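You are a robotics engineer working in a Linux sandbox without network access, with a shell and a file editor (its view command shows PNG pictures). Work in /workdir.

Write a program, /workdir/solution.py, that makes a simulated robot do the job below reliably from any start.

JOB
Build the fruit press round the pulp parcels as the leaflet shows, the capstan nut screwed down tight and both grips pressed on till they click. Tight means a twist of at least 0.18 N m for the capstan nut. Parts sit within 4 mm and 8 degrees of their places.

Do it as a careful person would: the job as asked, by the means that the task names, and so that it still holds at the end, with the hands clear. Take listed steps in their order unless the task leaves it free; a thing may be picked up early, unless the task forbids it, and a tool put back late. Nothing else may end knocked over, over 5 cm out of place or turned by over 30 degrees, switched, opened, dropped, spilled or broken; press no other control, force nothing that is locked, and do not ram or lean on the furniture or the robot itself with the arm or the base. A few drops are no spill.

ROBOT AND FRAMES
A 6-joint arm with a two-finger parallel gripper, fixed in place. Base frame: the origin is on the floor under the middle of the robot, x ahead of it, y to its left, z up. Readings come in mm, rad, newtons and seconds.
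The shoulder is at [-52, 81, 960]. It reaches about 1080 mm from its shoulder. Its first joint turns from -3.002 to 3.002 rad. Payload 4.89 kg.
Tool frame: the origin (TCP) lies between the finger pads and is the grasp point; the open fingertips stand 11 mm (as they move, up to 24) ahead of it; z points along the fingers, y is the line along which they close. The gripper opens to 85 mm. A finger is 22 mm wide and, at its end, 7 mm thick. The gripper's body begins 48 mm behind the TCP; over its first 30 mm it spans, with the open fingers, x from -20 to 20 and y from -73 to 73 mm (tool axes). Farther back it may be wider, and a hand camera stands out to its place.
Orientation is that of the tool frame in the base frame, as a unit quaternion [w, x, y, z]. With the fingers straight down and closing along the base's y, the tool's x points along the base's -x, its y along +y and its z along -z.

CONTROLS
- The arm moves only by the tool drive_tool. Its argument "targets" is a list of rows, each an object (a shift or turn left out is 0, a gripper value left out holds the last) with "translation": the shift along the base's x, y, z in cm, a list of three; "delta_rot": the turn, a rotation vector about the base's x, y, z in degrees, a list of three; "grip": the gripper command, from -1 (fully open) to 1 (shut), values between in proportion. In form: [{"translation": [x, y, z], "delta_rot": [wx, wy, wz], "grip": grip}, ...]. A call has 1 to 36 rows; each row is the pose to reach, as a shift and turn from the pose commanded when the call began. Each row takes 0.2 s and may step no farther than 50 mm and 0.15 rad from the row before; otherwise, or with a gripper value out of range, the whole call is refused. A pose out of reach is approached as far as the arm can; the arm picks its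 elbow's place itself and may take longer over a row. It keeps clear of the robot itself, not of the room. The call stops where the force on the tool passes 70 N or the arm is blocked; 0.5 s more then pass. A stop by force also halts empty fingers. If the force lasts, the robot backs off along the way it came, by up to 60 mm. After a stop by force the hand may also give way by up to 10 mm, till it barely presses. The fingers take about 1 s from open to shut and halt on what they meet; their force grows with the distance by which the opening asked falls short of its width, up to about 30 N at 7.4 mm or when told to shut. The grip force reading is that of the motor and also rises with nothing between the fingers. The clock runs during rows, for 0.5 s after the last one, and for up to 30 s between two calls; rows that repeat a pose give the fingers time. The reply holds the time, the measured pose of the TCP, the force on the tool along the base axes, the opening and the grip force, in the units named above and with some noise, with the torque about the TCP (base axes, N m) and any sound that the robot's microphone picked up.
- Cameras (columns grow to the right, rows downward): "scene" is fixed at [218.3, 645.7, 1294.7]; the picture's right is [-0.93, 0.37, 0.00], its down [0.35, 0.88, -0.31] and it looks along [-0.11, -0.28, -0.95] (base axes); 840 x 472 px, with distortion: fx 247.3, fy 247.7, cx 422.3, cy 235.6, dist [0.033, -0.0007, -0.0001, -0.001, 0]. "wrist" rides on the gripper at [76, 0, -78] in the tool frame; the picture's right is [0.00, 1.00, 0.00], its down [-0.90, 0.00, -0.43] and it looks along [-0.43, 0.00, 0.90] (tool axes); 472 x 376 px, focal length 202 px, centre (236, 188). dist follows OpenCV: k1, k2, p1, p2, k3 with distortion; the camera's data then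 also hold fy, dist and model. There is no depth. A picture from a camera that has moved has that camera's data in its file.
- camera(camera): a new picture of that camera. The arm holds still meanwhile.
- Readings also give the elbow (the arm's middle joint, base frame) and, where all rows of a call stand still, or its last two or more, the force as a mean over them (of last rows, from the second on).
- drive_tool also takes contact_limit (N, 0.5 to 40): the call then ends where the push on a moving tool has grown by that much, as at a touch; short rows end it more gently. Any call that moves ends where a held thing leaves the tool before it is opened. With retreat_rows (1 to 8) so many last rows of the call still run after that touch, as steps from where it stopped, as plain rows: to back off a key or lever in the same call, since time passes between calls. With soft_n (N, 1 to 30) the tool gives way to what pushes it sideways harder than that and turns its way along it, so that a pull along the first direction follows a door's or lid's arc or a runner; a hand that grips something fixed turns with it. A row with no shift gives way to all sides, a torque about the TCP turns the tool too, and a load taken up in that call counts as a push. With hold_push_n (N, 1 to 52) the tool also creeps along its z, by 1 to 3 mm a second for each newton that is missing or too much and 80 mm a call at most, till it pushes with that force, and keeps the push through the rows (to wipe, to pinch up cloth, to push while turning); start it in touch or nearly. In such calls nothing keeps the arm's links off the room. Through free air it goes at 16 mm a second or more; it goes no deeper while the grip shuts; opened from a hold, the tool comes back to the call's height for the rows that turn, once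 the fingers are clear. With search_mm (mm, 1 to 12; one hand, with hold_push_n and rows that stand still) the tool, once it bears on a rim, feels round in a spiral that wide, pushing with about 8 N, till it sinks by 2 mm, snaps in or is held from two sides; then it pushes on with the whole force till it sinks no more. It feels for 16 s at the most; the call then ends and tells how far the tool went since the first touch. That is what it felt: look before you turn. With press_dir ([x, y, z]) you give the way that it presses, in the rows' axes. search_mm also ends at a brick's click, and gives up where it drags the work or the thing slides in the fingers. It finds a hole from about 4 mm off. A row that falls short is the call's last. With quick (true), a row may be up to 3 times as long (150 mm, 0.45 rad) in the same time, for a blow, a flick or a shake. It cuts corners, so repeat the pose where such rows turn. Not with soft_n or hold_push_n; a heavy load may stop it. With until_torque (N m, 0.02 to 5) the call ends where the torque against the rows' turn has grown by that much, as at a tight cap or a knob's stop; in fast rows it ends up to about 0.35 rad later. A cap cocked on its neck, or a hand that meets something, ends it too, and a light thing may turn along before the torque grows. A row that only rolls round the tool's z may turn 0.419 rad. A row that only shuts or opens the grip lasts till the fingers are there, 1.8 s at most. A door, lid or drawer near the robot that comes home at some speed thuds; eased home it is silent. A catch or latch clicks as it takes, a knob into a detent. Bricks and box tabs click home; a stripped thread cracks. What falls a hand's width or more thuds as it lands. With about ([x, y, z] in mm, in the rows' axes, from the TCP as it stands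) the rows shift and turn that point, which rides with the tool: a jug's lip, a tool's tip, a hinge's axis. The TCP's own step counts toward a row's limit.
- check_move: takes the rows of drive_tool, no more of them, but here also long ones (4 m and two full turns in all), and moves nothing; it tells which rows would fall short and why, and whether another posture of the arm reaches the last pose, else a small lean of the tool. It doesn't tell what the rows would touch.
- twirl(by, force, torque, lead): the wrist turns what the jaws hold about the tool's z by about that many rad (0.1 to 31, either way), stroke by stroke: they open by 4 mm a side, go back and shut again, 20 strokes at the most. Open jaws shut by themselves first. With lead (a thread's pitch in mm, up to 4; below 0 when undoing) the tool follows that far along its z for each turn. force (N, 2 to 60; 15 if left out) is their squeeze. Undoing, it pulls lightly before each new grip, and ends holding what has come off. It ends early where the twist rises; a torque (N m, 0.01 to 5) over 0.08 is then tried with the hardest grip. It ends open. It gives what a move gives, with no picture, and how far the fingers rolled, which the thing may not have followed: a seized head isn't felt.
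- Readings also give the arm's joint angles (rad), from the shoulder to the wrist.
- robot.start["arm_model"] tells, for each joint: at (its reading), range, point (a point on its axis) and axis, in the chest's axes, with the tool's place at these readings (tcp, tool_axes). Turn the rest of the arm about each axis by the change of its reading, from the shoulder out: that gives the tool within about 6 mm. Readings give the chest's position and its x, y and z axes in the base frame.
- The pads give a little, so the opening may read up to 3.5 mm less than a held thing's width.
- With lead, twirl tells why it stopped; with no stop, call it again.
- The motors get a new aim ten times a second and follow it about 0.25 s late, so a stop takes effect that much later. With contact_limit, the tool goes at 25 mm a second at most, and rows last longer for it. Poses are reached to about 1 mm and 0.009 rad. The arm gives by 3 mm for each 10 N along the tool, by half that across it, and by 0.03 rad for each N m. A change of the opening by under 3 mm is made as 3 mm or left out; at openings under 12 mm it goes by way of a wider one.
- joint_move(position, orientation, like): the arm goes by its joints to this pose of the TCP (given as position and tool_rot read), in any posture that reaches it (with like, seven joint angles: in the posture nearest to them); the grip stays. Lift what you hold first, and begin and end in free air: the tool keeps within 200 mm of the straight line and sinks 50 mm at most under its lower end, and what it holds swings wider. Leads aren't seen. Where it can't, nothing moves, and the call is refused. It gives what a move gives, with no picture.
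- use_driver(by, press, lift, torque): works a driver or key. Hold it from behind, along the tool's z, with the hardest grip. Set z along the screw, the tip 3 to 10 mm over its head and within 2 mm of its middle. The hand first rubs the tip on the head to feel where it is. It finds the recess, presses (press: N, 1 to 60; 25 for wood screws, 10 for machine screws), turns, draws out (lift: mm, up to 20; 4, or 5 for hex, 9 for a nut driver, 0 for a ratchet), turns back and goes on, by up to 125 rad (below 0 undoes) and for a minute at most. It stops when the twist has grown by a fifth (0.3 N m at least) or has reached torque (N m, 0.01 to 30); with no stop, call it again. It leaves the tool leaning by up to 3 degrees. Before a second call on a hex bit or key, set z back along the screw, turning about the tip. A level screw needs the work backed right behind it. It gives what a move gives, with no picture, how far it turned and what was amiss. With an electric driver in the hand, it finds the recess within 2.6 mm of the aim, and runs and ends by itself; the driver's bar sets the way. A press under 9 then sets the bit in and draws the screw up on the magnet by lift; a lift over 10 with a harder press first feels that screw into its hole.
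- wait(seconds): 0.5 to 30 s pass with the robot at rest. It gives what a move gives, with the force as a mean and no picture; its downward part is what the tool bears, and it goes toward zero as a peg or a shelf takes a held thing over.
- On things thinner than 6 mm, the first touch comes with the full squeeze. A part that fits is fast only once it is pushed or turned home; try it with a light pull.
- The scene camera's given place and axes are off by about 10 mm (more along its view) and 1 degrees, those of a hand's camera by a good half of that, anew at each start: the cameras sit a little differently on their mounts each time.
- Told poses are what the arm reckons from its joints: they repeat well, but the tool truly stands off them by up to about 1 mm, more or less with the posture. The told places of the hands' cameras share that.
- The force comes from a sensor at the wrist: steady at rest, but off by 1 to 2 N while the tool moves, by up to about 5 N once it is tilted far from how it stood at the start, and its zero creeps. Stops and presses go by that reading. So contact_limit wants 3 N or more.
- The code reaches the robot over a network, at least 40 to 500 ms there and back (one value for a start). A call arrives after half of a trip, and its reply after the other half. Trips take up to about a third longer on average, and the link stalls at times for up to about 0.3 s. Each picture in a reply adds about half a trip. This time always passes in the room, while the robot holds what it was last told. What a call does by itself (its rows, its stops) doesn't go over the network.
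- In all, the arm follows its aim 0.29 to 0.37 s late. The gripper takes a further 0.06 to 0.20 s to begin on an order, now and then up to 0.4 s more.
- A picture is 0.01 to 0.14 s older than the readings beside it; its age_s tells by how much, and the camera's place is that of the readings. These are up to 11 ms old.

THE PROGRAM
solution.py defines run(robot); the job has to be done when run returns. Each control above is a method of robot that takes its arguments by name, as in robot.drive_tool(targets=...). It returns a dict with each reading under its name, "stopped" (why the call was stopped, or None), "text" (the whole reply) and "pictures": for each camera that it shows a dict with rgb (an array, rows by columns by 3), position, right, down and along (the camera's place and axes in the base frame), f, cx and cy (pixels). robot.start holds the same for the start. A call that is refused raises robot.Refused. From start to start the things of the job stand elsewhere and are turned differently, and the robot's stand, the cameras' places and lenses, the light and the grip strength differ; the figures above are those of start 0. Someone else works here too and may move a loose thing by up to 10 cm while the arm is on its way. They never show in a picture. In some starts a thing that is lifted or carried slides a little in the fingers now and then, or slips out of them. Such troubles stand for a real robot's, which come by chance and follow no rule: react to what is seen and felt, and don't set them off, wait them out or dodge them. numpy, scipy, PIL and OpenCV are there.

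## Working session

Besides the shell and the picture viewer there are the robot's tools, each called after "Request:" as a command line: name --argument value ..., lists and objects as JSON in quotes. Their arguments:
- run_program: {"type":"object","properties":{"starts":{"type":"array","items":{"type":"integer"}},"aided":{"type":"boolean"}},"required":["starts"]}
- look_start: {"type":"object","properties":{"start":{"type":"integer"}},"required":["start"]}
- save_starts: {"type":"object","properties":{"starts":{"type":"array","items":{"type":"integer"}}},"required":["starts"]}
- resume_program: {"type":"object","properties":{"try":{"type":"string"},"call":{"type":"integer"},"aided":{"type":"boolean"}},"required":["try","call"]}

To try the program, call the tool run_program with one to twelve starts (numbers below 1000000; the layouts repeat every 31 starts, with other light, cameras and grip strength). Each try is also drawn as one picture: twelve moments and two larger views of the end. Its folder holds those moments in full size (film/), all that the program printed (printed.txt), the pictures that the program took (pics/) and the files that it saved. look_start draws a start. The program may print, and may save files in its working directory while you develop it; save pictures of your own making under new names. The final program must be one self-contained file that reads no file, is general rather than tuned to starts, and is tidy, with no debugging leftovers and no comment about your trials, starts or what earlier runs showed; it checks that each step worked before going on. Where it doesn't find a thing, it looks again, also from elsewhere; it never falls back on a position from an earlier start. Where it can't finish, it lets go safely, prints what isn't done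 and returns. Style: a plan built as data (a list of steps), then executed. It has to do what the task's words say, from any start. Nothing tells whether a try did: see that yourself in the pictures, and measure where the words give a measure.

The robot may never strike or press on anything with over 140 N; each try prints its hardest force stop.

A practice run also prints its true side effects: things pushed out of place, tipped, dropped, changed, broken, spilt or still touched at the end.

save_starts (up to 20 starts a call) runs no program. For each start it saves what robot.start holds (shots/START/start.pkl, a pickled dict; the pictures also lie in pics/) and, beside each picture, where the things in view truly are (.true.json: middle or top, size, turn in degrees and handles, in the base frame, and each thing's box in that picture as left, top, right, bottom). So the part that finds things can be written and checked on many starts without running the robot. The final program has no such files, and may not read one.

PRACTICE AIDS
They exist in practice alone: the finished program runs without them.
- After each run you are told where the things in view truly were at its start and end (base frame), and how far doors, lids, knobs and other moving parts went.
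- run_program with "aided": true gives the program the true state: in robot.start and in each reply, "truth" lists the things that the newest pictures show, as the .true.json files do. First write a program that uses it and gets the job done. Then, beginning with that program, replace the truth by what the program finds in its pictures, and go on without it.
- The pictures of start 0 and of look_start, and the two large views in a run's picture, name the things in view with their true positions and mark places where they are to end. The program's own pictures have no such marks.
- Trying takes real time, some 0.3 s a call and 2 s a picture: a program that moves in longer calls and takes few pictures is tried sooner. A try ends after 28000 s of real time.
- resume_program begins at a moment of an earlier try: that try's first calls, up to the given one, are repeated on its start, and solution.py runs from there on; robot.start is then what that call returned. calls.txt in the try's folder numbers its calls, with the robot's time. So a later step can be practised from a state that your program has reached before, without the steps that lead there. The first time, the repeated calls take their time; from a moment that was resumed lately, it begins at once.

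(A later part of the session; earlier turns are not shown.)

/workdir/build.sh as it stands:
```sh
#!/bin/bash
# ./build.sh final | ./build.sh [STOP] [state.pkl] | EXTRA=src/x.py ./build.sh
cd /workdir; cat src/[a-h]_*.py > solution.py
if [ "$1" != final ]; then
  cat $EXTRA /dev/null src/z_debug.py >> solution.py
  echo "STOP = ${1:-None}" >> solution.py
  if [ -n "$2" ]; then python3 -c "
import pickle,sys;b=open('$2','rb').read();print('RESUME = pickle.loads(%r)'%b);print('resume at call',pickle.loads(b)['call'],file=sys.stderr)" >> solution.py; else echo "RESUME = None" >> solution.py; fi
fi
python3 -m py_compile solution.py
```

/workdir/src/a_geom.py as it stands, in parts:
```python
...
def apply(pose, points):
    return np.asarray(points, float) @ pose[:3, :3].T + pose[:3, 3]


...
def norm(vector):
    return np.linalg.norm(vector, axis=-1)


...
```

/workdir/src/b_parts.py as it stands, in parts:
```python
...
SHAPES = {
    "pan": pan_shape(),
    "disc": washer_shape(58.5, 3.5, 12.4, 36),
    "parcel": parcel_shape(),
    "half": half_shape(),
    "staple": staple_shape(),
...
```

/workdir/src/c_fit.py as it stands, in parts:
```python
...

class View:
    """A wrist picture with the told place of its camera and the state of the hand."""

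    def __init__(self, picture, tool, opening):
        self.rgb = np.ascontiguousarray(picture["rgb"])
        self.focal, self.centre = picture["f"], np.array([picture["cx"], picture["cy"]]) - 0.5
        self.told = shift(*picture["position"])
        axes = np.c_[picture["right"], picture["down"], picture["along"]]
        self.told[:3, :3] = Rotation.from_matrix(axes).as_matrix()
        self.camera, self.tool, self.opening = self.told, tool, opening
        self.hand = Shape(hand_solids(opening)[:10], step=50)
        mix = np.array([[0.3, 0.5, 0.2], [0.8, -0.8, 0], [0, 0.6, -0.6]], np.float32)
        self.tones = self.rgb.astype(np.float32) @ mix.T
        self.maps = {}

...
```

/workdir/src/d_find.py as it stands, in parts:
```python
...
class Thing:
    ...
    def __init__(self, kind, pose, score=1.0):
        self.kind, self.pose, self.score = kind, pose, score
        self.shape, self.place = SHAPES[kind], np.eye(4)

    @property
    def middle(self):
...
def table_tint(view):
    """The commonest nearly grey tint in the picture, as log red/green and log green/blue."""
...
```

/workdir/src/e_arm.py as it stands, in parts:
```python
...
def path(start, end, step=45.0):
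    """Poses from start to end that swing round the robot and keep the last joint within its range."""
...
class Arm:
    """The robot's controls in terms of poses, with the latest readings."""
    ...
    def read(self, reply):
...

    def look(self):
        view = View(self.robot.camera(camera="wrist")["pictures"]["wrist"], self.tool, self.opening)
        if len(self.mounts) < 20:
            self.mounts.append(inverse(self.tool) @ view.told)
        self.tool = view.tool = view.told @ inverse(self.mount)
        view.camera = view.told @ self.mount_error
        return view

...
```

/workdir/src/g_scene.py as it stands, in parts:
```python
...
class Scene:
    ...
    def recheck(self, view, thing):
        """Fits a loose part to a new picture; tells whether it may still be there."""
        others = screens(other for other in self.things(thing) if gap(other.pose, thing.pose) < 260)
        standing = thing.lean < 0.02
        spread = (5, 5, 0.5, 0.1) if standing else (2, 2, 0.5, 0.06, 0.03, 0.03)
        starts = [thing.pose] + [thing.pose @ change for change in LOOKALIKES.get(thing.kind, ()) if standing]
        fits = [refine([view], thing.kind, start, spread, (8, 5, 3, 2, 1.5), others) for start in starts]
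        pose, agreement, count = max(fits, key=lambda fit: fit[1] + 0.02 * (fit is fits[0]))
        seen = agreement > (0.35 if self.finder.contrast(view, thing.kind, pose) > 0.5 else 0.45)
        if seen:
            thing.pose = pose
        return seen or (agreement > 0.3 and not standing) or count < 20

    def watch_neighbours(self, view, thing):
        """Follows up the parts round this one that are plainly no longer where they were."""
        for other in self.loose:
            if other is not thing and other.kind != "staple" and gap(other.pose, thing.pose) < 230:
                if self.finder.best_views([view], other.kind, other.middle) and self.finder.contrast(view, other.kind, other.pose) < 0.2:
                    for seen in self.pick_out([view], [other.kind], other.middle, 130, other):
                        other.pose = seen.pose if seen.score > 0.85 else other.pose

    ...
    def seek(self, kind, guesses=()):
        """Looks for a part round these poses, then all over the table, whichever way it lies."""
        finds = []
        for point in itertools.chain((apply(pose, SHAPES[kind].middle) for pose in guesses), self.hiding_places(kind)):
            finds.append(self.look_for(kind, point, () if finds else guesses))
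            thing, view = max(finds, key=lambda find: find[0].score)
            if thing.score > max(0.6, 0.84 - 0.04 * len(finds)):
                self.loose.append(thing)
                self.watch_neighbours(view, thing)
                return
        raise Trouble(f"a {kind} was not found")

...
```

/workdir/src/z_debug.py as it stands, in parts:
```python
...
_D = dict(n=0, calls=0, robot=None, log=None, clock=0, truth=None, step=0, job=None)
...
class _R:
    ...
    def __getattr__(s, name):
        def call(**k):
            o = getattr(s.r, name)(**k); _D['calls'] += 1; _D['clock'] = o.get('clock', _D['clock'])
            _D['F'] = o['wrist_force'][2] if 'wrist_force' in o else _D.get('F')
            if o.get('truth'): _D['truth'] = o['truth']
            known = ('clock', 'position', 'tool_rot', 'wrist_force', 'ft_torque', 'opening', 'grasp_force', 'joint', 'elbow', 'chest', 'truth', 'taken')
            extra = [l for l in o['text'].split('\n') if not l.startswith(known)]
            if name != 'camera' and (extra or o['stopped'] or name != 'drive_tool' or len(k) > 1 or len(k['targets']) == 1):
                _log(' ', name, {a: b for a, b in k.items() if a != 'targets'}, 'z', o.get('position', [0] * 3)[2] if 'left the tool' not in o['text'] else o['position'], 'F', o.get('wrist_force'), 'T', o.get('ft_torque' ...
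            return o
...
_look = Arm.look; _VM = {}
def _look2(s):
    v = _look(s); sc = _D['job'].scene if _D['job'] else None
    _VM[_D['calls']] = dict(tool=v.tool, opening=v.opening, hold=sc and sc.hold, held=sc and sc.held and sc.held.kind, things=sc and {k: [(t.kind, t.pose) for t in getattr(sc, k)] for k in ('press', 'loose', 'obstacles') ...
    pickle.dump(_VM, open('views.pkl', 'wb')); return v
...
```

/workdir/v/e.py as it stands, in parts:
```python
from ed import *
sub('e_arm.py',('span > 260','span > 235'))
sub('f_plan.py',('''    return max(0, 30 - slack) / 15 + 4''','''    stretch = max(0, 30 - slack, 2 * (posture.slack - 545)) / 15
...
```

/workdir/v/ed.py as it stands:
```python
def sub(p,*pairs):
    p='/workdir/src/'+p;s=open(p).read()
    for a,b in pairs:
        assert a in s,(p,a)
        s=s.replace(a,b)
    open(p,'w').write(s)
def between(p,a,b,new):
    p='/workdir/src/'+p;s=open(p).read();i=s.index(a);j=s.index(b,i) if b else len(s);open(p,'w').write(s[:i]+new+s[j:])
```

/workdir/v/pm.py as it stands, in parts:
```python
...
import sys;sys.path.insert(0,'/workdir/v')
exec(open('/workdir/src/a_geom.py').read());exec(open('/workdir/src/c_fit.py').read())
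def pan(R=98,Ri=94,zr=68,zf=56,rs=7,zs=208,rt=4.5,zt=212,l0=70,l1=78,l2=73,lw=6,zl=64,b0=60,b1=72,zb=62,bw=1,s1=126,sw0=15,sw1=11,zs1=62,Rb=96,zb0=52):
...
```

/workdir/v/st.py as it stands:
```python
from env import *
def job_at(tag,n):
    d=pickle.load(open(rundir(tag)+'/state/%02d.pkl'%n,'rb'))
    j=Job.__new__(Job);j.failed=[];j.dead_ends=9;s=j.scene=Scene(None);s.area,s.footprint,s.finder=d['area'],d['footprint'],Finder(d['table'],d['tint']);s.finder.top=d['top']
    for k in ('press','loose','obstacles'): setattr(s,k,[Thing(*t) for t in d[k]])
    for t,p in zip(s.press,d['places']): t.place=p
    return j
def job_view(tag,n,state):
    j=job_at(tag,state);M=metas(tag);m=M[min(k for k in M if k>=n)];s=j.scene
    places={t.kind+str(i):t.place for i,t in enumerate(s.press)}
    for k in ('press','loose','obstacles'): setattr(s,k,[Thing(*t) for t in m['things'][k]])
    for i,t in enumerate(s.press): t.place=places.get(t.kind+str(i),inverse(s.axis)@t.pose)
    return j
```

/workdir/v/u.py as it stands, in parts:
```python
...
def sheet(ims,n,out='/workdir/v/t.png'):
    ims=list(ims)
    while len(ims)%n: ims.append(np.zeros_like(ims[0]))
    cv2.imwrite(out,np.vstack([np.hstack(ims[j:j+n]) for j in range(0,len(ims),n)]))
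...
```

```bash
cd /workdir; cat v/env.py; cat v/t35.py; ls runs/040_start158/pics | head -5; cat runs/040_start158/pics/051_wrist.json 2>/dev/null | head -30
```

```text
import glob,pickle,sys,time,u
for f in sorted(glob.glob('/workdir/src/[a-h]_*.py')): exec(compile(open(f).read(),f,'exec'))
KIND={'fruit press pan':'pan','drain disc':'disc','pulp parcel':'parcel','basket half':'half','locking staple':'staple','pressing board':'board','pressing block':'block','pressure plate':'plate','capstan nut':'nut','wooden grip':'grip','staple block':'holder'}
def true_pose(t):
    k=KIND.get(t['name']);x,y,z=t['centre'];T=shift(x,y,740)@turn(z=t['yaw']*DEG)
    if k=='pan': T=T@shift(0,15)
    if k=='half': T=T@shift(0,4)
    if k in('block','holder','staple'): T=T@turn(z=np.pi/2)
    if k=='staple': T=raised(T,4)
    if k=='grip': T=T@turn(z=-np.pi/2)@shift(0,21,9.3)@turn(x=85.5*DEG)
    return k,T
def load(f):
    d=pickle.load(open(f,'rb'));return [(t,View(P,T,o)) for t,P,T,o in d['views']],[true_pose(t) for t in d['truth'] if t['name'] in KIND]
def overlay(v,things,c=None,w=472,h=376,s=1):
    c=np.array([236,188]) if c is None else c
    im=u.crop(dict(rgb=v.rgb),c,w,h,s)
    for S,T in things:
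        S=SHAPES[S] if isinstance(S,str) else S
        for q in v.project(apply(T,S.points[v.visible(S,T,[(SHAPES[a] if isinstance(a,str) else a,b) for a,b in things if b is not T])])):
            q=(q-[c[0]-w/2,c[1]-h/2])*s+(s-1)/2
            if 0<=q[0]<im.shape[1]-1 and 0<=q[1]<im.shape[0]-1: im[int(round(q[1])),int(round(q[0]))]=(0,255,0)
    return im
np.set_printoptions(suppress=True,linewidth=170)
import json,os
def rundir(tag): return (glob.glob('/workdir/runs/'+tag) or sorted(glob.glob('/workdir/runs/*'+tag+'*')))[-1]
def loadrun(tag,calls=None,state=1):
    d=rundir(tag);st=pickle.load(open(f'{d}/state/%02d.pkl'%state,'rb')) if os.path.exists(f'{d}/state/%02d.pkl'%state) else None
    meta=pickle.load(open(d+'/views.pkl','rb')) if os.path.exists(d+'/views.pkl') else {};V={}
    fs=sorted(glob.glob(d+'/pics/*_wrist.json'),key=lambda f:int(os.path.basename(f).split('_')[0]))
    for f,n in zip(fs[::-1],sorted(meta)[::-1]):
        if calls is not None and n not in calls: continue
        P=json.load(open(f));P['rgb']=cv2.imread(f[:-4]+'png')[...,::-1];v=View(P,np.eye(4),meta.get(n,{}).get('opening',85))
        if st: v.tool=v.told@inverse(st['mounts'][0]);v.camera=v.told@st['err']
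        if n in meta: v.tool=meta[n]['tool'];v.meta=meta[n]
        V[n]=v
    return dict(sorted(V.items())),st

def ov(v,S,T,c=None,w=200,h=160,s=3,others=(),gamma=.7):
    S=SHAPES[S] if isinstance(S,str) else S
    if c is None: q=v.project(apply(T,S.points[v.visible(S,T,others)]));c=(q.min(0)+q.max(0))/2
    im=(255*(u.crop(dict(rgb=v.rgb),c,w,h,s)/255)**gamma).astype('u1')
    for q in v.project(apply(T,S.points[v.visible(S,T,others)])):
        q=(q-[c[0]-w/2,c[1]-h/2])*s+(s-1)/2;cv2.circle(im,tuple(np.round(q).astype(int)),1,(0,255,0),-1)
    return im
def metas(tag): return pickle.load(open(rundir(tag)+'/views.pkl','rb'))
from st import *
import re
for d in sorted(glob.glob('/workdir/runs/03[78]_start*'))[int(sys.argv[1])::2]:
    tag=os.path.basename(d);log=open(d+'/log.txt').read();M=metas(tag);out=[]
    V,st=loadrun(tag,sorted(M)[:18]);F=Finder(st['table'],st['tint']);F.top=st['top']
    vs=[v for v in V.values() if v.meta['things'] and v.meta['things']['press']][:10]
    r=F.find(vs,'rack',st['press'][0][1][:3,3],700);h=[T for k,T in st['obstacles'] if k=='holder'][0]
    out.append('rack '+' '.join('%.2f/%.1f'%(t.score,gap(t.pose,h)) for t in r[:2]))
    for m in re.finditer(r'\[(\d+) \d+s\] recheck (half|staple) (\w+).*at \[(.*)\]',log):
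        n,k=int(m[1]),m[2];p=np.array(m[4].split(),float);V,_=loadrun(tag,[n]);j=job_view(tag,n,1);s=j.scene;v=V[n]
        t=min((t for t in s.loose if t.kind==k),key=lambda t:norm(t.middle-p))
        if t.lean>.02: continue
        others=screens(o for o in s.things(t) if gap(o.pose,t.pose)<260)
        a=[refine([v],k,T,(5,5,.5,.1),(8,5,3,2,1.5),others)[1] for T in (t.pose,t.pose@LOOKALIKES[k][-1])]
        ok=s.recheck(v,t)
        out.append('%s%d %.2f/%.2f c%.2f%s'%(k[0],n,*a,s.finder.contrast(v,k,t.pose),'' if ok and t.lean<.1 else ' ***%s %.0f'%(ok,t.lean/DEG)))
    print(tag[:3],tag[9:],' | '.join(out),flush=True)
000_scene.json
000_scene.png
000_wrist.json
000_wrist.png
002_wrist.json
```

```bash
cd /workdir; cat > v/stats3.py <<'E'
import glob,cv2,numpy as np,sys,os
for d in sorted(glob.glob('/workdir/runs/040_*')):
    fs=sorted(glob.glob(d+'/pics/*_wrist.png'),key=lambda f:int(os.path.basename(f).split('_')[0]))
    r=[]
    for f in fs:
        im=cv2.imread(f);r.append(((im.min(2)>=248).mean(),im.mean()))
    r=np.array(r);print(d[-3:],len(r),'clip med %.2f p90 %.2f max %.2f; mean lum p10 %.0f med %.0f p90 %.0f'%(np.median(r[:,0]),np.percentile(r[:,0],90),r[:,0].max(),*np.percentile(r[:,1],[10,50,90])))
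    if d.endswith('158'): print(' '.join('%d/%d'%(100*a,b) for a,b in r))
E
python3 v/stats3.py; cat runs/040_start158/pics/002_wrist.json
```

```text
132 90 clip med 0.00 p90 0.01 max 0.09; mean lum p10 131 med 150 p90 167
133 94 clip med 0.00 p90 0.00 max 0.00; mean lum p10 114 med 127 p90 142
136 86 clip med 0.00 p90 0.01 max 0.10; mean lum p10 104 med 116 p90 134
138 104 clip med 0.00 p90 0.00 max 0.00; mean lum p10 90 med 103 p90 117
139 103 clip med 0.00 p90 0.00 max 0.10; mean lum p10 116 med 135 p90 150
143 103 clip med 0.00 p90 0.00 max 0.09; mean lum p10 117 med 131 p90 144
148 88 clip med 0.00 p90 0.00 max 0.09; mean lum p10 113 med 129 p90 144
150 94 clip med 0.00 p90 0.00 max 0.06; mean lum p10 118 med 130 p90 142
154 120 clip med 0.00 p90 0.00 max 0.06; mean lum p10 124 med 142 p90 157
155 100 clip med 0.00 p90 0.00 max 0.10; mean lum p10 106 med 125 p90 139
158 146 clip med 0.12 p90 0.27 max 0.41; mean lum p10 156 med 176 p90 193
5/147 13/169 2/145 5/181 11/171 16/177 8/170 21/195 29/201 15/187 21/185 21/190 16/187 14/180 16/182 11/161 10/169 0/164 3/162 6/167 11/184 11/183 8/186 12/181 4/166 25/188 8/163 5/165 15/160 12/165 27/181 7/164 0/143 21/180 22/185 0/150 7/177 6/177 25/189 9/171 12/188 23/192 28/195 26/188 4/154 2/159 14/168 15/169 6/169 7/163 39/201 9/164 1/159 17/161 0/142 15/174 19/170 16/169 13/174 11/176 6/164 1/159 19/193 13/183 1/161 27/197 20/194 21/198 0/175 18/182 18/189 20/191 10/177 3/188 2/176 8/155 37/201 3/184 3/178 8/168 3/161 11/173 7/168 13/184 8/174 16/166 24/191 30/185 3/153 13/156 30/193 25/170 18/151 14/144 8/177 16/179 0/163 0/167 18/178 27/190 0/171 3/175 10/165 19/189 5/179 5/171 25/176 33/198 4/164 9/165 10/157 39/202 17/161 7/149 22/175 41/204 11/189 9/175 16/178 17/170 7/160 19/168 20/185 17/176 25/176 0/180 0/150 0/149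 28/187 31/202 0/183 0/174 2/163 18/176 12/173 1/163 35/204 0/182 5/185 11/144 15/190 0/166 0/162 9/156 33/203 24/187
160 99 clip med 0.00 p90 0.00 max 0.03; mean lum p10 109 med 121 p90 134
{"position": [161.0, -418.6, 1215.2], "right": [0.9715, 0.237, 0.0042], "down": [0.1904, -0.791, 0.5814], "along": [0.1411, -0.5641, -0.8136], "f": 201.5, "cx": 236.0, "cy": 188.0, "age_s": 0.051}
```

```bash
cd /workdir; cat > solution.py <<'E'
import numpy as np
def run(robot):
    for k in range(8):
        im = robot.camera(camera="wrist")["pictures"]["wrist"]["rgb"]
        print(k, round(im.mean(), 1), round((im.min(2) >= 248).mean(), 2))
        if k == 4: robot.wait(seconds=3)
E
sed -n 48,54p runs/040_start158/calls.txt | cut -c1-150
```

```text
48 88.8 s camera
49 106.4 s wait
50 111.9 s drive_tool
51 112.1 s camera
52 113.6 s wait
53 115.4 s drive_tool
54 118.4 s drive_tool
```

Request:
resume_program --try "040_start158" --call 50

```text
start 158: the program ran to its end; ended at 119 s after 9 calls; force stops 0; side effects: none; picture: runs/041_start158/film.png
truly, at the start (base frame, mm): fruit press pan middle [672.0, -460.0, 846.0], turned -135.0 degrees; drain disc middle [696.0, -205.0, 758.0], turned -159.0 degrees; pulp parcel middle [866.0, -347.0, 769.0], turned -8.0 degrees; basket half middle [856.0, -97.0, 782.0], turned 68.0 degrees; locking staple middle [295.0, -637.0, 769.0], turned -150.0 degrees; pressing board middle [476.0, -559.0, 757.0], turned -142.0 degrees; pressing block middle [543.0, -349.0, 752.0], turned -5.0 degrees; pulp parcel middle [1078.0, -340.0, 769.0], turned 133.0 degrees; basket half middle [976.0, -182.0, 782.0], turned -140.0 degrees; locking staple middle [260.0, -657.0, 769.0], turned -150.0 degrees;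 pressing board middle [405.0, -495.0, 757.0], turned 54.0 degrees; pressing block middle [756.0, -622.0, 752.0], turned 150.0 degrees; pressure plate middle [568.0, -605.0, 749.0], turned 38.0 degrees; capstan nut middle [409.0, -706.0, 754.0], turned 23.0 degrees; wooden grip middle [324.0, -563.0, 752.0], turned -122.0 degrees; wooden grip middle [291.0, -742.0, 752.0], turned 88.0 degrees
truly, at the end (base frame, mm): fruit press pan middle [672.0, -460.0, 846.0], turned -135.0 degrees; drain disc middle [696.0, -205.0, 758.0], turned -159.0 degrees; pulp parcel middle [866.0, -347.0, 769.0], turned -8.0 degrees; basket half middle [856.0, -97.0, 782.0], turned 68.0 degrees; locking staple middle [295.0, -637.0, 769.0], turned -150.0 degrees; pressing board middle [476.0, -559.0, 757.0], turned -142.0 degrees; pressing block middle [543.0, -349.0, 752.0], turned -5.0 degrees; pulp parcel middle [1078.0, -340.0, 769.0], turned 133.0 degrees; basket half middle [976.0, -182.0, 782.0], turned -140.0 degrees; locking staple middle [260.0, -657.0, 769.0], turned -150.0 degrees; pressing board middle [405.0, -495.0, 757.0], turned 54.0 degrees; pressing block middle [756.0, -622.0, 752.0], turned 150.0 degrees; pressure plate middle [568.0, -605.0, 749.0], turned 38.0 degrees; capstan nut middle [409.0, -706.0, 754.0], turned 23.0 degrees; wooden grip middle [324.0, -563.0, 752.0], turned -122.0 degrees; wooden grip middle [291.0, -742.0, 752.0], turned 88.0 degrees
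0 163.9 0.07
1 152.3 0.06
2 160.3 0.07
3 168.1 0.08
4 157.7 0.07
5 157.8 0.07
6 164.6 0.07
7 163.3 0.07
```

Request:
save_starts --starts '[200,201,202,203,204,205,206,207,208,209,210,211,212,213,214,215,216,217,218,219]'

```text
shots/200: start.pkl, pics/000_scene.true.json, pics/000_wrist.true.json
shots/201: start.pkl, pics/000_scene.true.json, pics/000_wrist.true.json
shots/202: start.pkl, pics/000_scene.true.json, pics/000_wrist.true.json
shots/203: start.pkl, pics/000_scene.true.json, pics/000_wrist.true.json
shots/204: start.pkl, pics/000_scene.true.json, pics/000_wrist.true.json
shots/205: start.pkl, pics/000_scene.true.json, pics/000_wrist.true.json
shots/206: start.pkl, pics/000_scene.true.json, pics/000_wrist.true.json
shots/207: start.pkl, pics/000_scene.true.json, pics/000_wrist.true.json
shots/208: start.pkl, pics/000_scene.true.json, pics/000_wrist.true.json
shots/209: start.pkl, pics/000_scene.true.json, pics/000_wrist.true.json
shots/210: start.pkl, pics/000_scene.true.json, pics/000_wrist.true.json
shots/211: start.pkl, pics/000_scene.true.json, pics/000_wrist.true.json
shots/212: start.pkl, pics/000_scene.true.json, pics/000_wrist.true.json
shots/213: start.pkl, pics/000_scene.true.json, pics/000_wrist.true.json
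shots/214: start.pkl, pics/000_scene.true.json, pics/000_wrist.true.json
shots/215: start.pkl, pics/000_scene.true.json, pics/000_wrist.true.json
shots/216: start.pkl, pics/000_scene.true.json, pics/000_wrist.true.json
shots/217: start.pkl, pics/000_scene.true.json, pics/000_wrist.true.json
shots/218: start.pkl, pics/000_scene.true.json, pics/000_wrist.true.json
shots/219: start.pkl, pics/000_scene.true.json, pics/000_wrist.true.json
```

```bash
cd /workdir; ./build.sh; ls shots | wc -l; ls shots/200 shots/200/pics
```

```text
55
shots/200:
pics
start.pkl

shots/200/pics:
000_scene.json
000_scene.png
000_scene.true.json
000_wrist.json
000_wrist.png
000_wrist.true.json
```

Request:
save_starts --starts '[220,221,222,223,224,225,226,227,228,229,230,231,232,233,234,235,236,237,238,239]'

```text
shots/220: start.pkl, pics/000_scene.true.json, pics/000_wrist.true.json
shots/221: start.pkl, pics/000_scene.true.json, pics/000_wrist.true.json
shots/222: start.pkl, pics/000_scene.true.json, pics/000_wrist.true.json
shots/223: start.pkl, pics/000_scene.true.json, pics/000_wrist.true.json
shots/224: start.pkl, pics/000_scene.true.json, pics/000_wrist.true.json
shots/225: start.pkl, pics/000_scene.true.json, pics/000_wrist.true.json
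shots/226: start.pkl, pics/000_scene.true.json, pics/000_wrist.true.json
shots/227: start.pkl, pics/000_scene.true.json, pics/000_wrist.true.json
shots/228: start.pkl, pics/000_scene.true.json, pics/000_wrist.true.json
shots/229: start.pkl, pics/000_scene.true.json, pics/000_wrist.true.json
shots/230: start.pkl, pics/000_scene.true.json, pics/000_wrist.true.json
shots/231: start.pkl, pics/000_scene.true.json, pics/000_wrist.true.json
shots/232: start.pkl, pics/000_scene.true.json, pics/000_wrist.true.json
shots/233: start.pkl, pics/000_scene.true.json, pics/000_wrist.true.json
shots/234: start.pkl, pics/000_scene.true.json, pics/000_wrist.true.json
shots/235: start.pkl, pics/000_scene.true.json, pics/000_wrist.true.json
shots/236: start.pkl, pics/000_scene.true.json, pics/000_wrist.true.json
shots/237: start.pkl, pics/000_scene.true.json, pics/000_wrist.true.json
shots/238: start.pkl, pics/000_scene.true.json, pics/000_wrist.true.json
shots/239: start.pkl, pics/000_scene.true.json, pics/000_wrist.true.json
```

Request:
save_starts --starts '[240,241,242,243,244,245,246,247,248,249,250,251,252,253,254,255,256,257,258,259]'

```text
shots/240: start.pkl, pics/000_scene.true.json, pics/000_wrist.true.json
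shots/241: start.pkl, pics/000_scene.true.json, pics/000_wrist.true.json
shots/242: start.pkl, pics/000_scene.true.json, pics/000_wrist.true.json
shots/243: start.pkl, pics/000_scene.true.json, pics/000_wrist.true.json
shots/244: start.pkl, pics/000_scene.true.json, pics/000_wrist.true.json
shots/245: start.pkl, pics/000_scene.true.json, pics/000_wrist.true.json
shots/246: start.pkl, pics/000_scene.true.json, pics/000_wrist.true.json
shots/247: start.pkl, pics/000_scene.true.json, pics/000_wrist.true.json
shots/248: start.pkl, pics/000_scene.true.json, pics/000_wrist.true.json
shots/249: start.pkl, pics/000_scene.true.json, pics/000_wrist.true.json
shots/250: start.pkl, pics/000_scene.true.json, pics/000_wrist.true.json
shots/251: start.pkl, pics/000_scene.true.json, pics/000_wrist.true.json
shots/252: start.pkl, pics/000_scene.true.json, pics/000_wrist.true.json
shots/253: start.pkl, pics/000_scene.true.json, pics/000_wrist.true.json
shots/254: start.pkl, pics/000_scene.true.json, pics/000_wrist.true.json
shots/255: start.pkl, pics/000_scene.true.json, pics/000_wrist.true.json
shots/256: start.pkl, pics/000_scene.true.json, pics/000_wrist.true.json
shots/257: start.pkl, pics/000_scene.true.json, pics/000_wrist.true.json
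shots/258: start.pkl, pics/000_scene.true.json, pics/000_wrist.true.json
shots/259: start.pkl, pics/000_scene.true.json, pics/000_wrist.true.json
```

Request:
save_starts --starts '[260,261,262,263,264,265,266,267,268,269,270,271,272,273,274,275,276,277,278,279]'

```text
shots/260: start.pkl, pics/000_scene.true.json, pics/000_wrist.true.json
shots/261: start.pkl, pics/000_scene.true.json, pics/000_wrist.true.json
shots/262: start.pkl, pics/000_scene.true.json, pics/000_wrist.true.json
shots/263: start.pkl, pics/000_scene.true.json, pics/000_wrist.true.json
shots/264: start.pkl, pics/000_scene.true.json, pics/000_wrist.true.json
shots/265: start.pkl, pics/000_scene.true.json, pics/000_wrist.true.json
shots/266: start.pkl, pics/000_scene.true.json, pics/000_wrist.true.json
shots/267: start.pkl, pics/000_scene.true.json, pics/000_wrist.true.json
shots/268: start.pkl, pics/000_scene.true.json, pics/000_wrist.true.json
shots/269: start.pkl, pics/000_scene.true.json, pics/000_wrist.true.json
shots/270: start.pkl, pics/000_scene.true.json, pics/000_wrist.true.json
shots/271: start.pkl, pics/000_scene.true.json, pics/000_wrist.true.json
shots/272: start.pkl, pics/000_scene.true.json, pics/000_wrist.true.json
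shots/273: start.pkl, pics/000_scene.true.json, pics/000_wrist.true.json
shots/274: start.pkl, pics/000_scene.true.json, pics/000_wrist.true.json
shots/275: start.pkl, pics/000_scene.true.json, pics/000_wrist.true.json
shots/276: start.pkl, pics/000_scene.true.json, pics/000_wrist.true.json
shots/277: start.pkl, pics/000_scene.true.json, pics/000_wrist.true.json
shots/278: start.pkl, pics/000_scene.true.json, pics/000_wrist.true.json
shots/279: start.pkl, pics/000_scene.true.json, pics/000_wrist.true.json
```

Request:
save_starts --starts '[280,281,282,283,284,285,286,287,288,289,290,291,292,293,294,295,296,297,298,299]'

```text
shots/280: start.pkl, pics/000_scene.true.json, pics/000_wrist.true.json
shots/281: start.pkl, pics/000_scene.true.json, pics/000_wrist.true.json
shots/282: start.pkl, pics/000_scene.true.json, pics/000_wrist.true.json
shots/283: start.pkl, pics/000_scene.true.json, pics/000_wrist.true.json
shots/284: start.pkl, pics/000_scene.true.json, pics/000_wrist.true.json
shots/285: start.pkl, pics/000_scene.true.json, pics/000_wrist.true.json
shots/286: start.pkl, pics/000_scene.true.json, pics/000_wrist.true.json
shots/287: start.pkl, pics/000_scene.true.json, pics/000_wrist.true.json
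shots/288: start.pkl, pics/000_scene.true.json, pics/000_wrist.true.json
shots/289: start.pkl, pics/000_scene.true.json, pics/000_wrist.true.json
shots/290: start.pkl, pics/000_scene.true.json, pics/000_wrist.true.json
shots/291: start.pkl, pics/000_scene.true.json, pics/000_wrist.true.json
shots/292: start.pkl, pics/000_scene.true.json, pics/000_wrist.true.json
shots/293: start.pkl, pics/000_scene.true.json, pics/000_wrist.true.json
shots/294: start.pkl, pics/000_scene.true.json, pics/000_wrist.true.json
shots/295: start.pkl, pics/000_scene.true.json, pics/000_wrist.true.json
shots/296: start.pkl, pics/000_scene.true.json, pics/000_wrist.true.json
shots/297: start.pkl, pics/000_scene.true.json, pics/000_wrist.true.json
shots/298: start.pkl, pics/000_scene.true.json, pics/000_wrist.true.json
shots/299: start.pkl, pics/000_scene.true.json, pics/000_wrist.true.json
```

```bash
cd /workdir; cat > v/stats4.py <<'E'
import glob,cv2,numpy as np,os,sys
sys.path.insert(0,'.')
from env import *
def feats(f):
    im=cv2.imread(f);g=im.astype(np.float32).mean(2)
    hp=g-cv2.GaussianBlur(g,None,1.0);flat=cv2.GaussianBlur(np.hypot(cv2.Sobel(cv2.GaussianBlur(g,None,2),-1,1,0),cv2.Sobel(cv2.GaussianBlur(g,None,2),-1,0,1)),None,2)<6
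    flat&=(g>60)&(g<245);noise=hp[flat].std()
    s1=np.hypot(cv2.Sobel(g,-1,1,0),cv2.Sobel(g,-1,0,1));g2=cv2.GaussianBlur(g,None,1.5);s2=np.hypot(cv2.Sobel(g2,-1,1,0),cv2.Sobel(g2,-1,0,1))
    e=s2>np.percentile(s2,98);sharp=s1[e].mean()/s2[e].mean()
    class V: rgb=im[...,::-1]
    t=table_tint(V)
    return [im.mean(),(im.min(2)>=248).mean(),noise,sharp,*t]
R={}
for d in glob.glob('/workdir/shots/*'):
    R[int(os.path.basename(d))]=feats(d+'/pics/000_wrist.png')
for d in glob.glob('/workdir/runs/03[789]_start*')+glob.glob('/workdir/runs/040_start*'):
    R[int(d.split('start')[-1])]=feats(d+'/pics/000_wrist.png')
K=np.array(sorted(R));A=np.array([R[k] for k in K])
for i,n in enumerate(['mean','clip','noise','sharp','r/g','g/b']):
    o=np.argsort(A[:,i]);print(n,'med %.2f'%np.median(A[:,i]),'LOW',' '.join('%d:%.2f'%(K[j],A[j,i]) for j in o[:7]),'HIGH',' '.join('%d:%.2f'%(K[j],A[j,i]) for j in o[::-1][:9]))
print(158,np.round(R[158],2))
E
cd v; OMP_NUM_THREADS=1 python3 stats4.py
```

```text
mean med 120.85 LOW 288:56.82 231:91.82 0:95.23 210:95.79 215:96.58 216:97.14 155:97.20 HIGH 101:173.97 291:166.75 270:160.41 271:148.96 237:147.38 158:147.18 298:146.86 29:146.68 30:145.15
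clip med 0.00 LOW 1:0.00 4:0.00 5:0.00 11:0.00 13:0.00 15:0.00 22:0.00 HIGH 101:0.12 298:0.07 158:0.06 291:0.03 62:0.02 27:0.02 242:0.02 34:0.01 256:0.01
noise med 1.08 LOW 106:0.51 4:0.53 229:0.54 154:0.55 110:0.56 207:0.56 248:0.60 HIGH 143:2.00 224:2.00 295:1.96 14:1.94 288:1.94 284:1.93 12:1.89 5:1.85 299:1.81
sharp med 1.69 LOW 33:1.43 270:1.43 275:1.45 160:1.47 158:1.47 129:1.47 44:1.47 HIGH 288:1.99 124:1.98 215:1.96 279:1.96 32:1.96 42:1.95 295:1.93 262:1.92 143:1.92
r/g med 0.01 LOW 213:-0.08 40:-0.07 205:-0.06 14:-0.04 143:-0.04 291:-0.04 253:-0.04 HIGH 258:0.24 24:0.24 241:0.11 208:0.10 21:0.08 245:0.08 210:0.07 206:0.05 276:0.05
g/b med 0.04 LOW 18:-0.02 246:-0.02 28:-0.01 14:-0.01 213:-0.01 41:-0.01 291:-0.01 HIGH 276:0.24 268:0.24 24:0.24 258:0.22 101:0.21 2:0.21 270:0.16 237:0.16 11:0.16
158 [147.18   0.06   1.31   1.47   0.     0.04]
```

```bash
cd /workdir/v; python3 -c "
import cv2,u
ks=[288,291,270,298,258,276,268,231,224,275,213,241]
ims=[]
for k in ks:
    im=cv2.imread('/workdir/shots/%d/pics/000_wrist.png'%k);cv2.putText(im,str(k),(5,25),0,.9,(0,255,0),2);ims.append(cv2.resize(im,None,fx=.8,fy=.8,interpolation=cv2.INTER_AREA))
u.sheet(ims,4)"
```

```text
(no output)
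```

View /workdir/v/t.png

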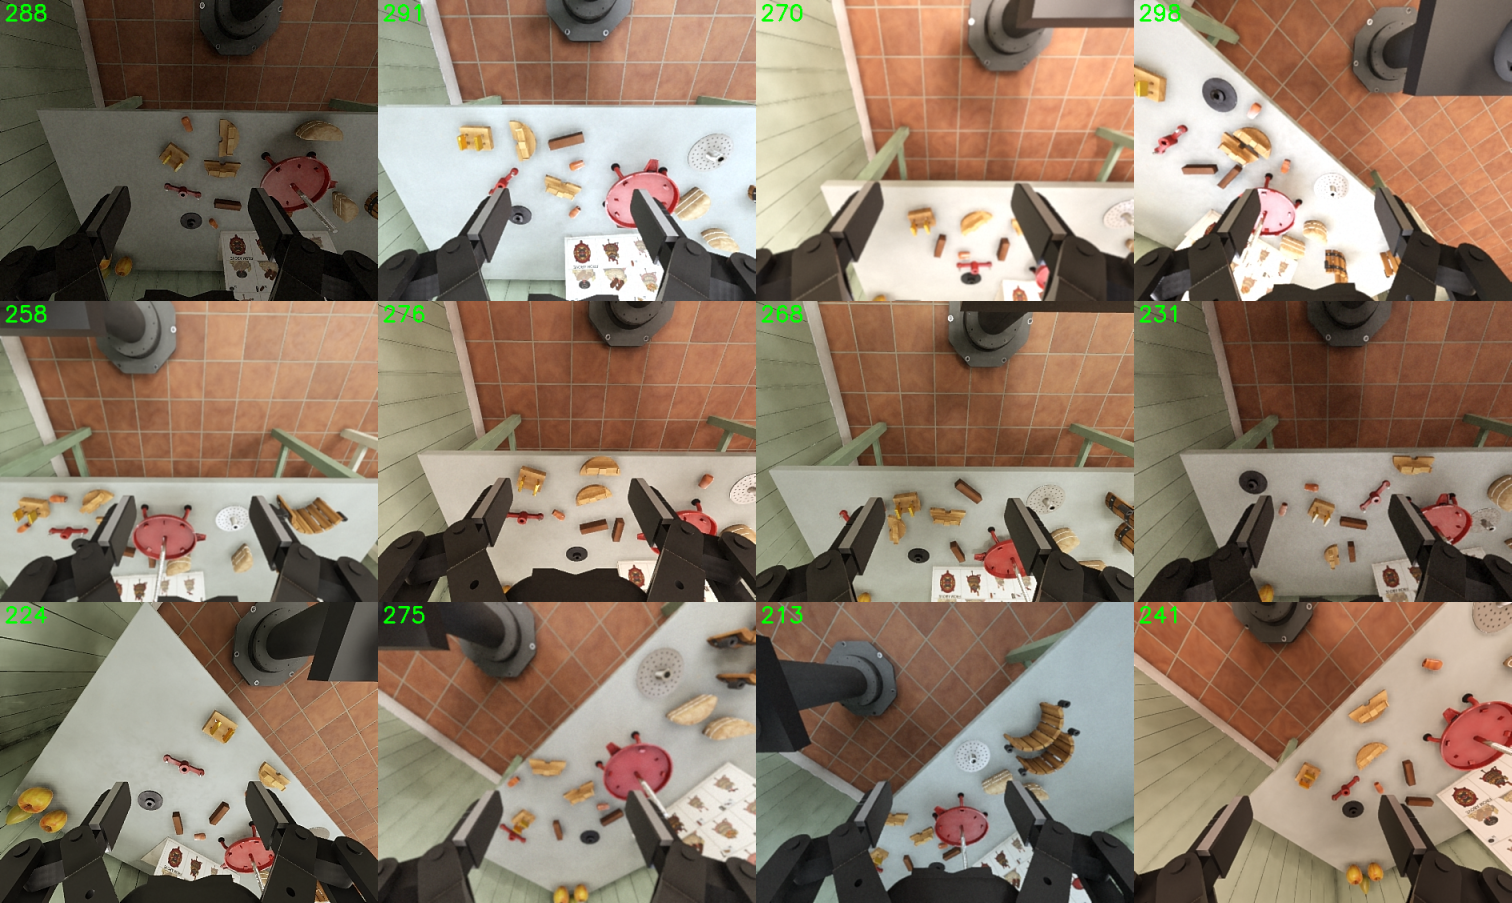

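```bash
cd /workdir/v; cat > e1.py <<'E'
from ed import *
sub('c_fit.py',('''        self.rgb = np.ascontiguousarray(picture["rgb"])
''','''        self.rgb = cv2.convertScaleAbs(np.ascontiguousarray(picture["rgb"]), alpha=max(1.0, DIMMEST / picture["rgb"].mean()))
'''),('''class View:
    """A wrist picture with the told place of its camera and the state of the hand."""
''','''DIMMEST = 108.0


def burnt_out(picture):
    """The share of a picture that is plain white."""
    return (picture["rgb"].min(-1) > 247).mean()


class View:
    """A wrist picture, brightened if it is dim, with the told place of its camera and the state of the hand."""
'''))
sub('e_arm.py',('''    def look(self):
        view = View(self.robot.camera(camera="wrist")["pictures"]["wrist"], self.tool, self.opening)
''','''    def look(self):
        """Takes a picture, and up to two more if it is burnt out."""
        pictures = []
        while len(pictures) < 3 and all(burnt_out(picture) > 0.16 for picture in pictures):
            pictures.append(self.robot.camera(camera="wrist")["pictures"]["wrist"])
        view = View(min(pictures, key=burnt_out), self.tool, self.opening)
'''))
sub('d_find.py',('''        self.shape, self.place = SHAPES[kind], np.eye(4)
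''','''        self.shape, self.place = SHAPES[kind], np.eye(4)
        self.confirmed = False  # whether a search has found it just where it was believed to be
'''))
sub('g_scene.py',('''        return seen or (agreement > 0.3 and not standing) or count < 20
''','''        return seen or count < 20 or agreement > (0.15 if thing.confirmed else 1.0 if standing else 0.3)
'''),('''                self.loose.append(thing)
                self.watch_neighbours(view, thing)
''','''                thing.confirmed = any(norm(thing.middle - apply(pose, thing.shape.middle)) < 4 for pose in guesses)
                self.loose.append(thing)
                self.watch_neighbours(view, thing)
'''))
sub('z_debug.py',('''    _VM[_D['calls']] = dict(tool=v.tool,''','''    for _n in range(_D['calls'] - len(_PICS), _D['calls']): _VM[_n + 1] = dict(skip=True)
    _c = _D['calls'] - len(_PICS) + 1 + int(np.argmin(_PICS)); _PICS.clear()
    _VM[_c] = dict(tool=v.tool,'''),
('''def _look2(s):
    v = _look(s);''','''_PICS = []
def _look2(s):
    _PICS.clear(); v = _look(s);'''),
('''            if o.get('truth'): _D['truth'] = o['truth']
''','''            if o.get('truth'): _D['truth'] = o['truth']
            if name == 'camera': _PICS.append(burnt_out(o['pictures'][k['camera']]))
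'''))
E
python3 e1.py; python3 - <<'E'
s=open('/workdir/v/env.py').read()
s=s.replace("        if calls is not None and n not in calls: continue\n","        if (calls is not None and n not in calls) or meta[n].get('skip'): continue\n")
s=s.replace("def metas(tag): return pickle.load(open(rundir(tag)+'/views.pkl','rb'))","def metas(tag): return {k:m for k,m in pickle.load(open(rundir(tag)+'/views.pkl','rb')).items() if not m.get('skip')}")
open('/workdir/v/env.py','w').write(s)
E
cd ..; ./build.sh; OMP_NUM_THREADS=1 python3 - <<'E'
import pickle,sys
sys.path.insert(0,'/workdir')
import solution as S
st=pickle.load(open('/workdir/shots/288/start.pkl','rb'))
class R:
    start=st
    Refused=Exception
    def camera(s,camera): return dict(pictures=st['pictures'],text='',stopped=None)
import os;os.chdir('/tmp')
a=S.Arm(S._R(R()));v=a.look();print(v.rgb.shape,v.rgb.dtype,v.rgb.mean(),S._VM.keys(),[list(m)[:2] for m in S._VM.values()])
E
```

```text
(376, 472, 3) uint8 107.99708498617622 dict_keys([1]) [['tool', 'opening']]
```

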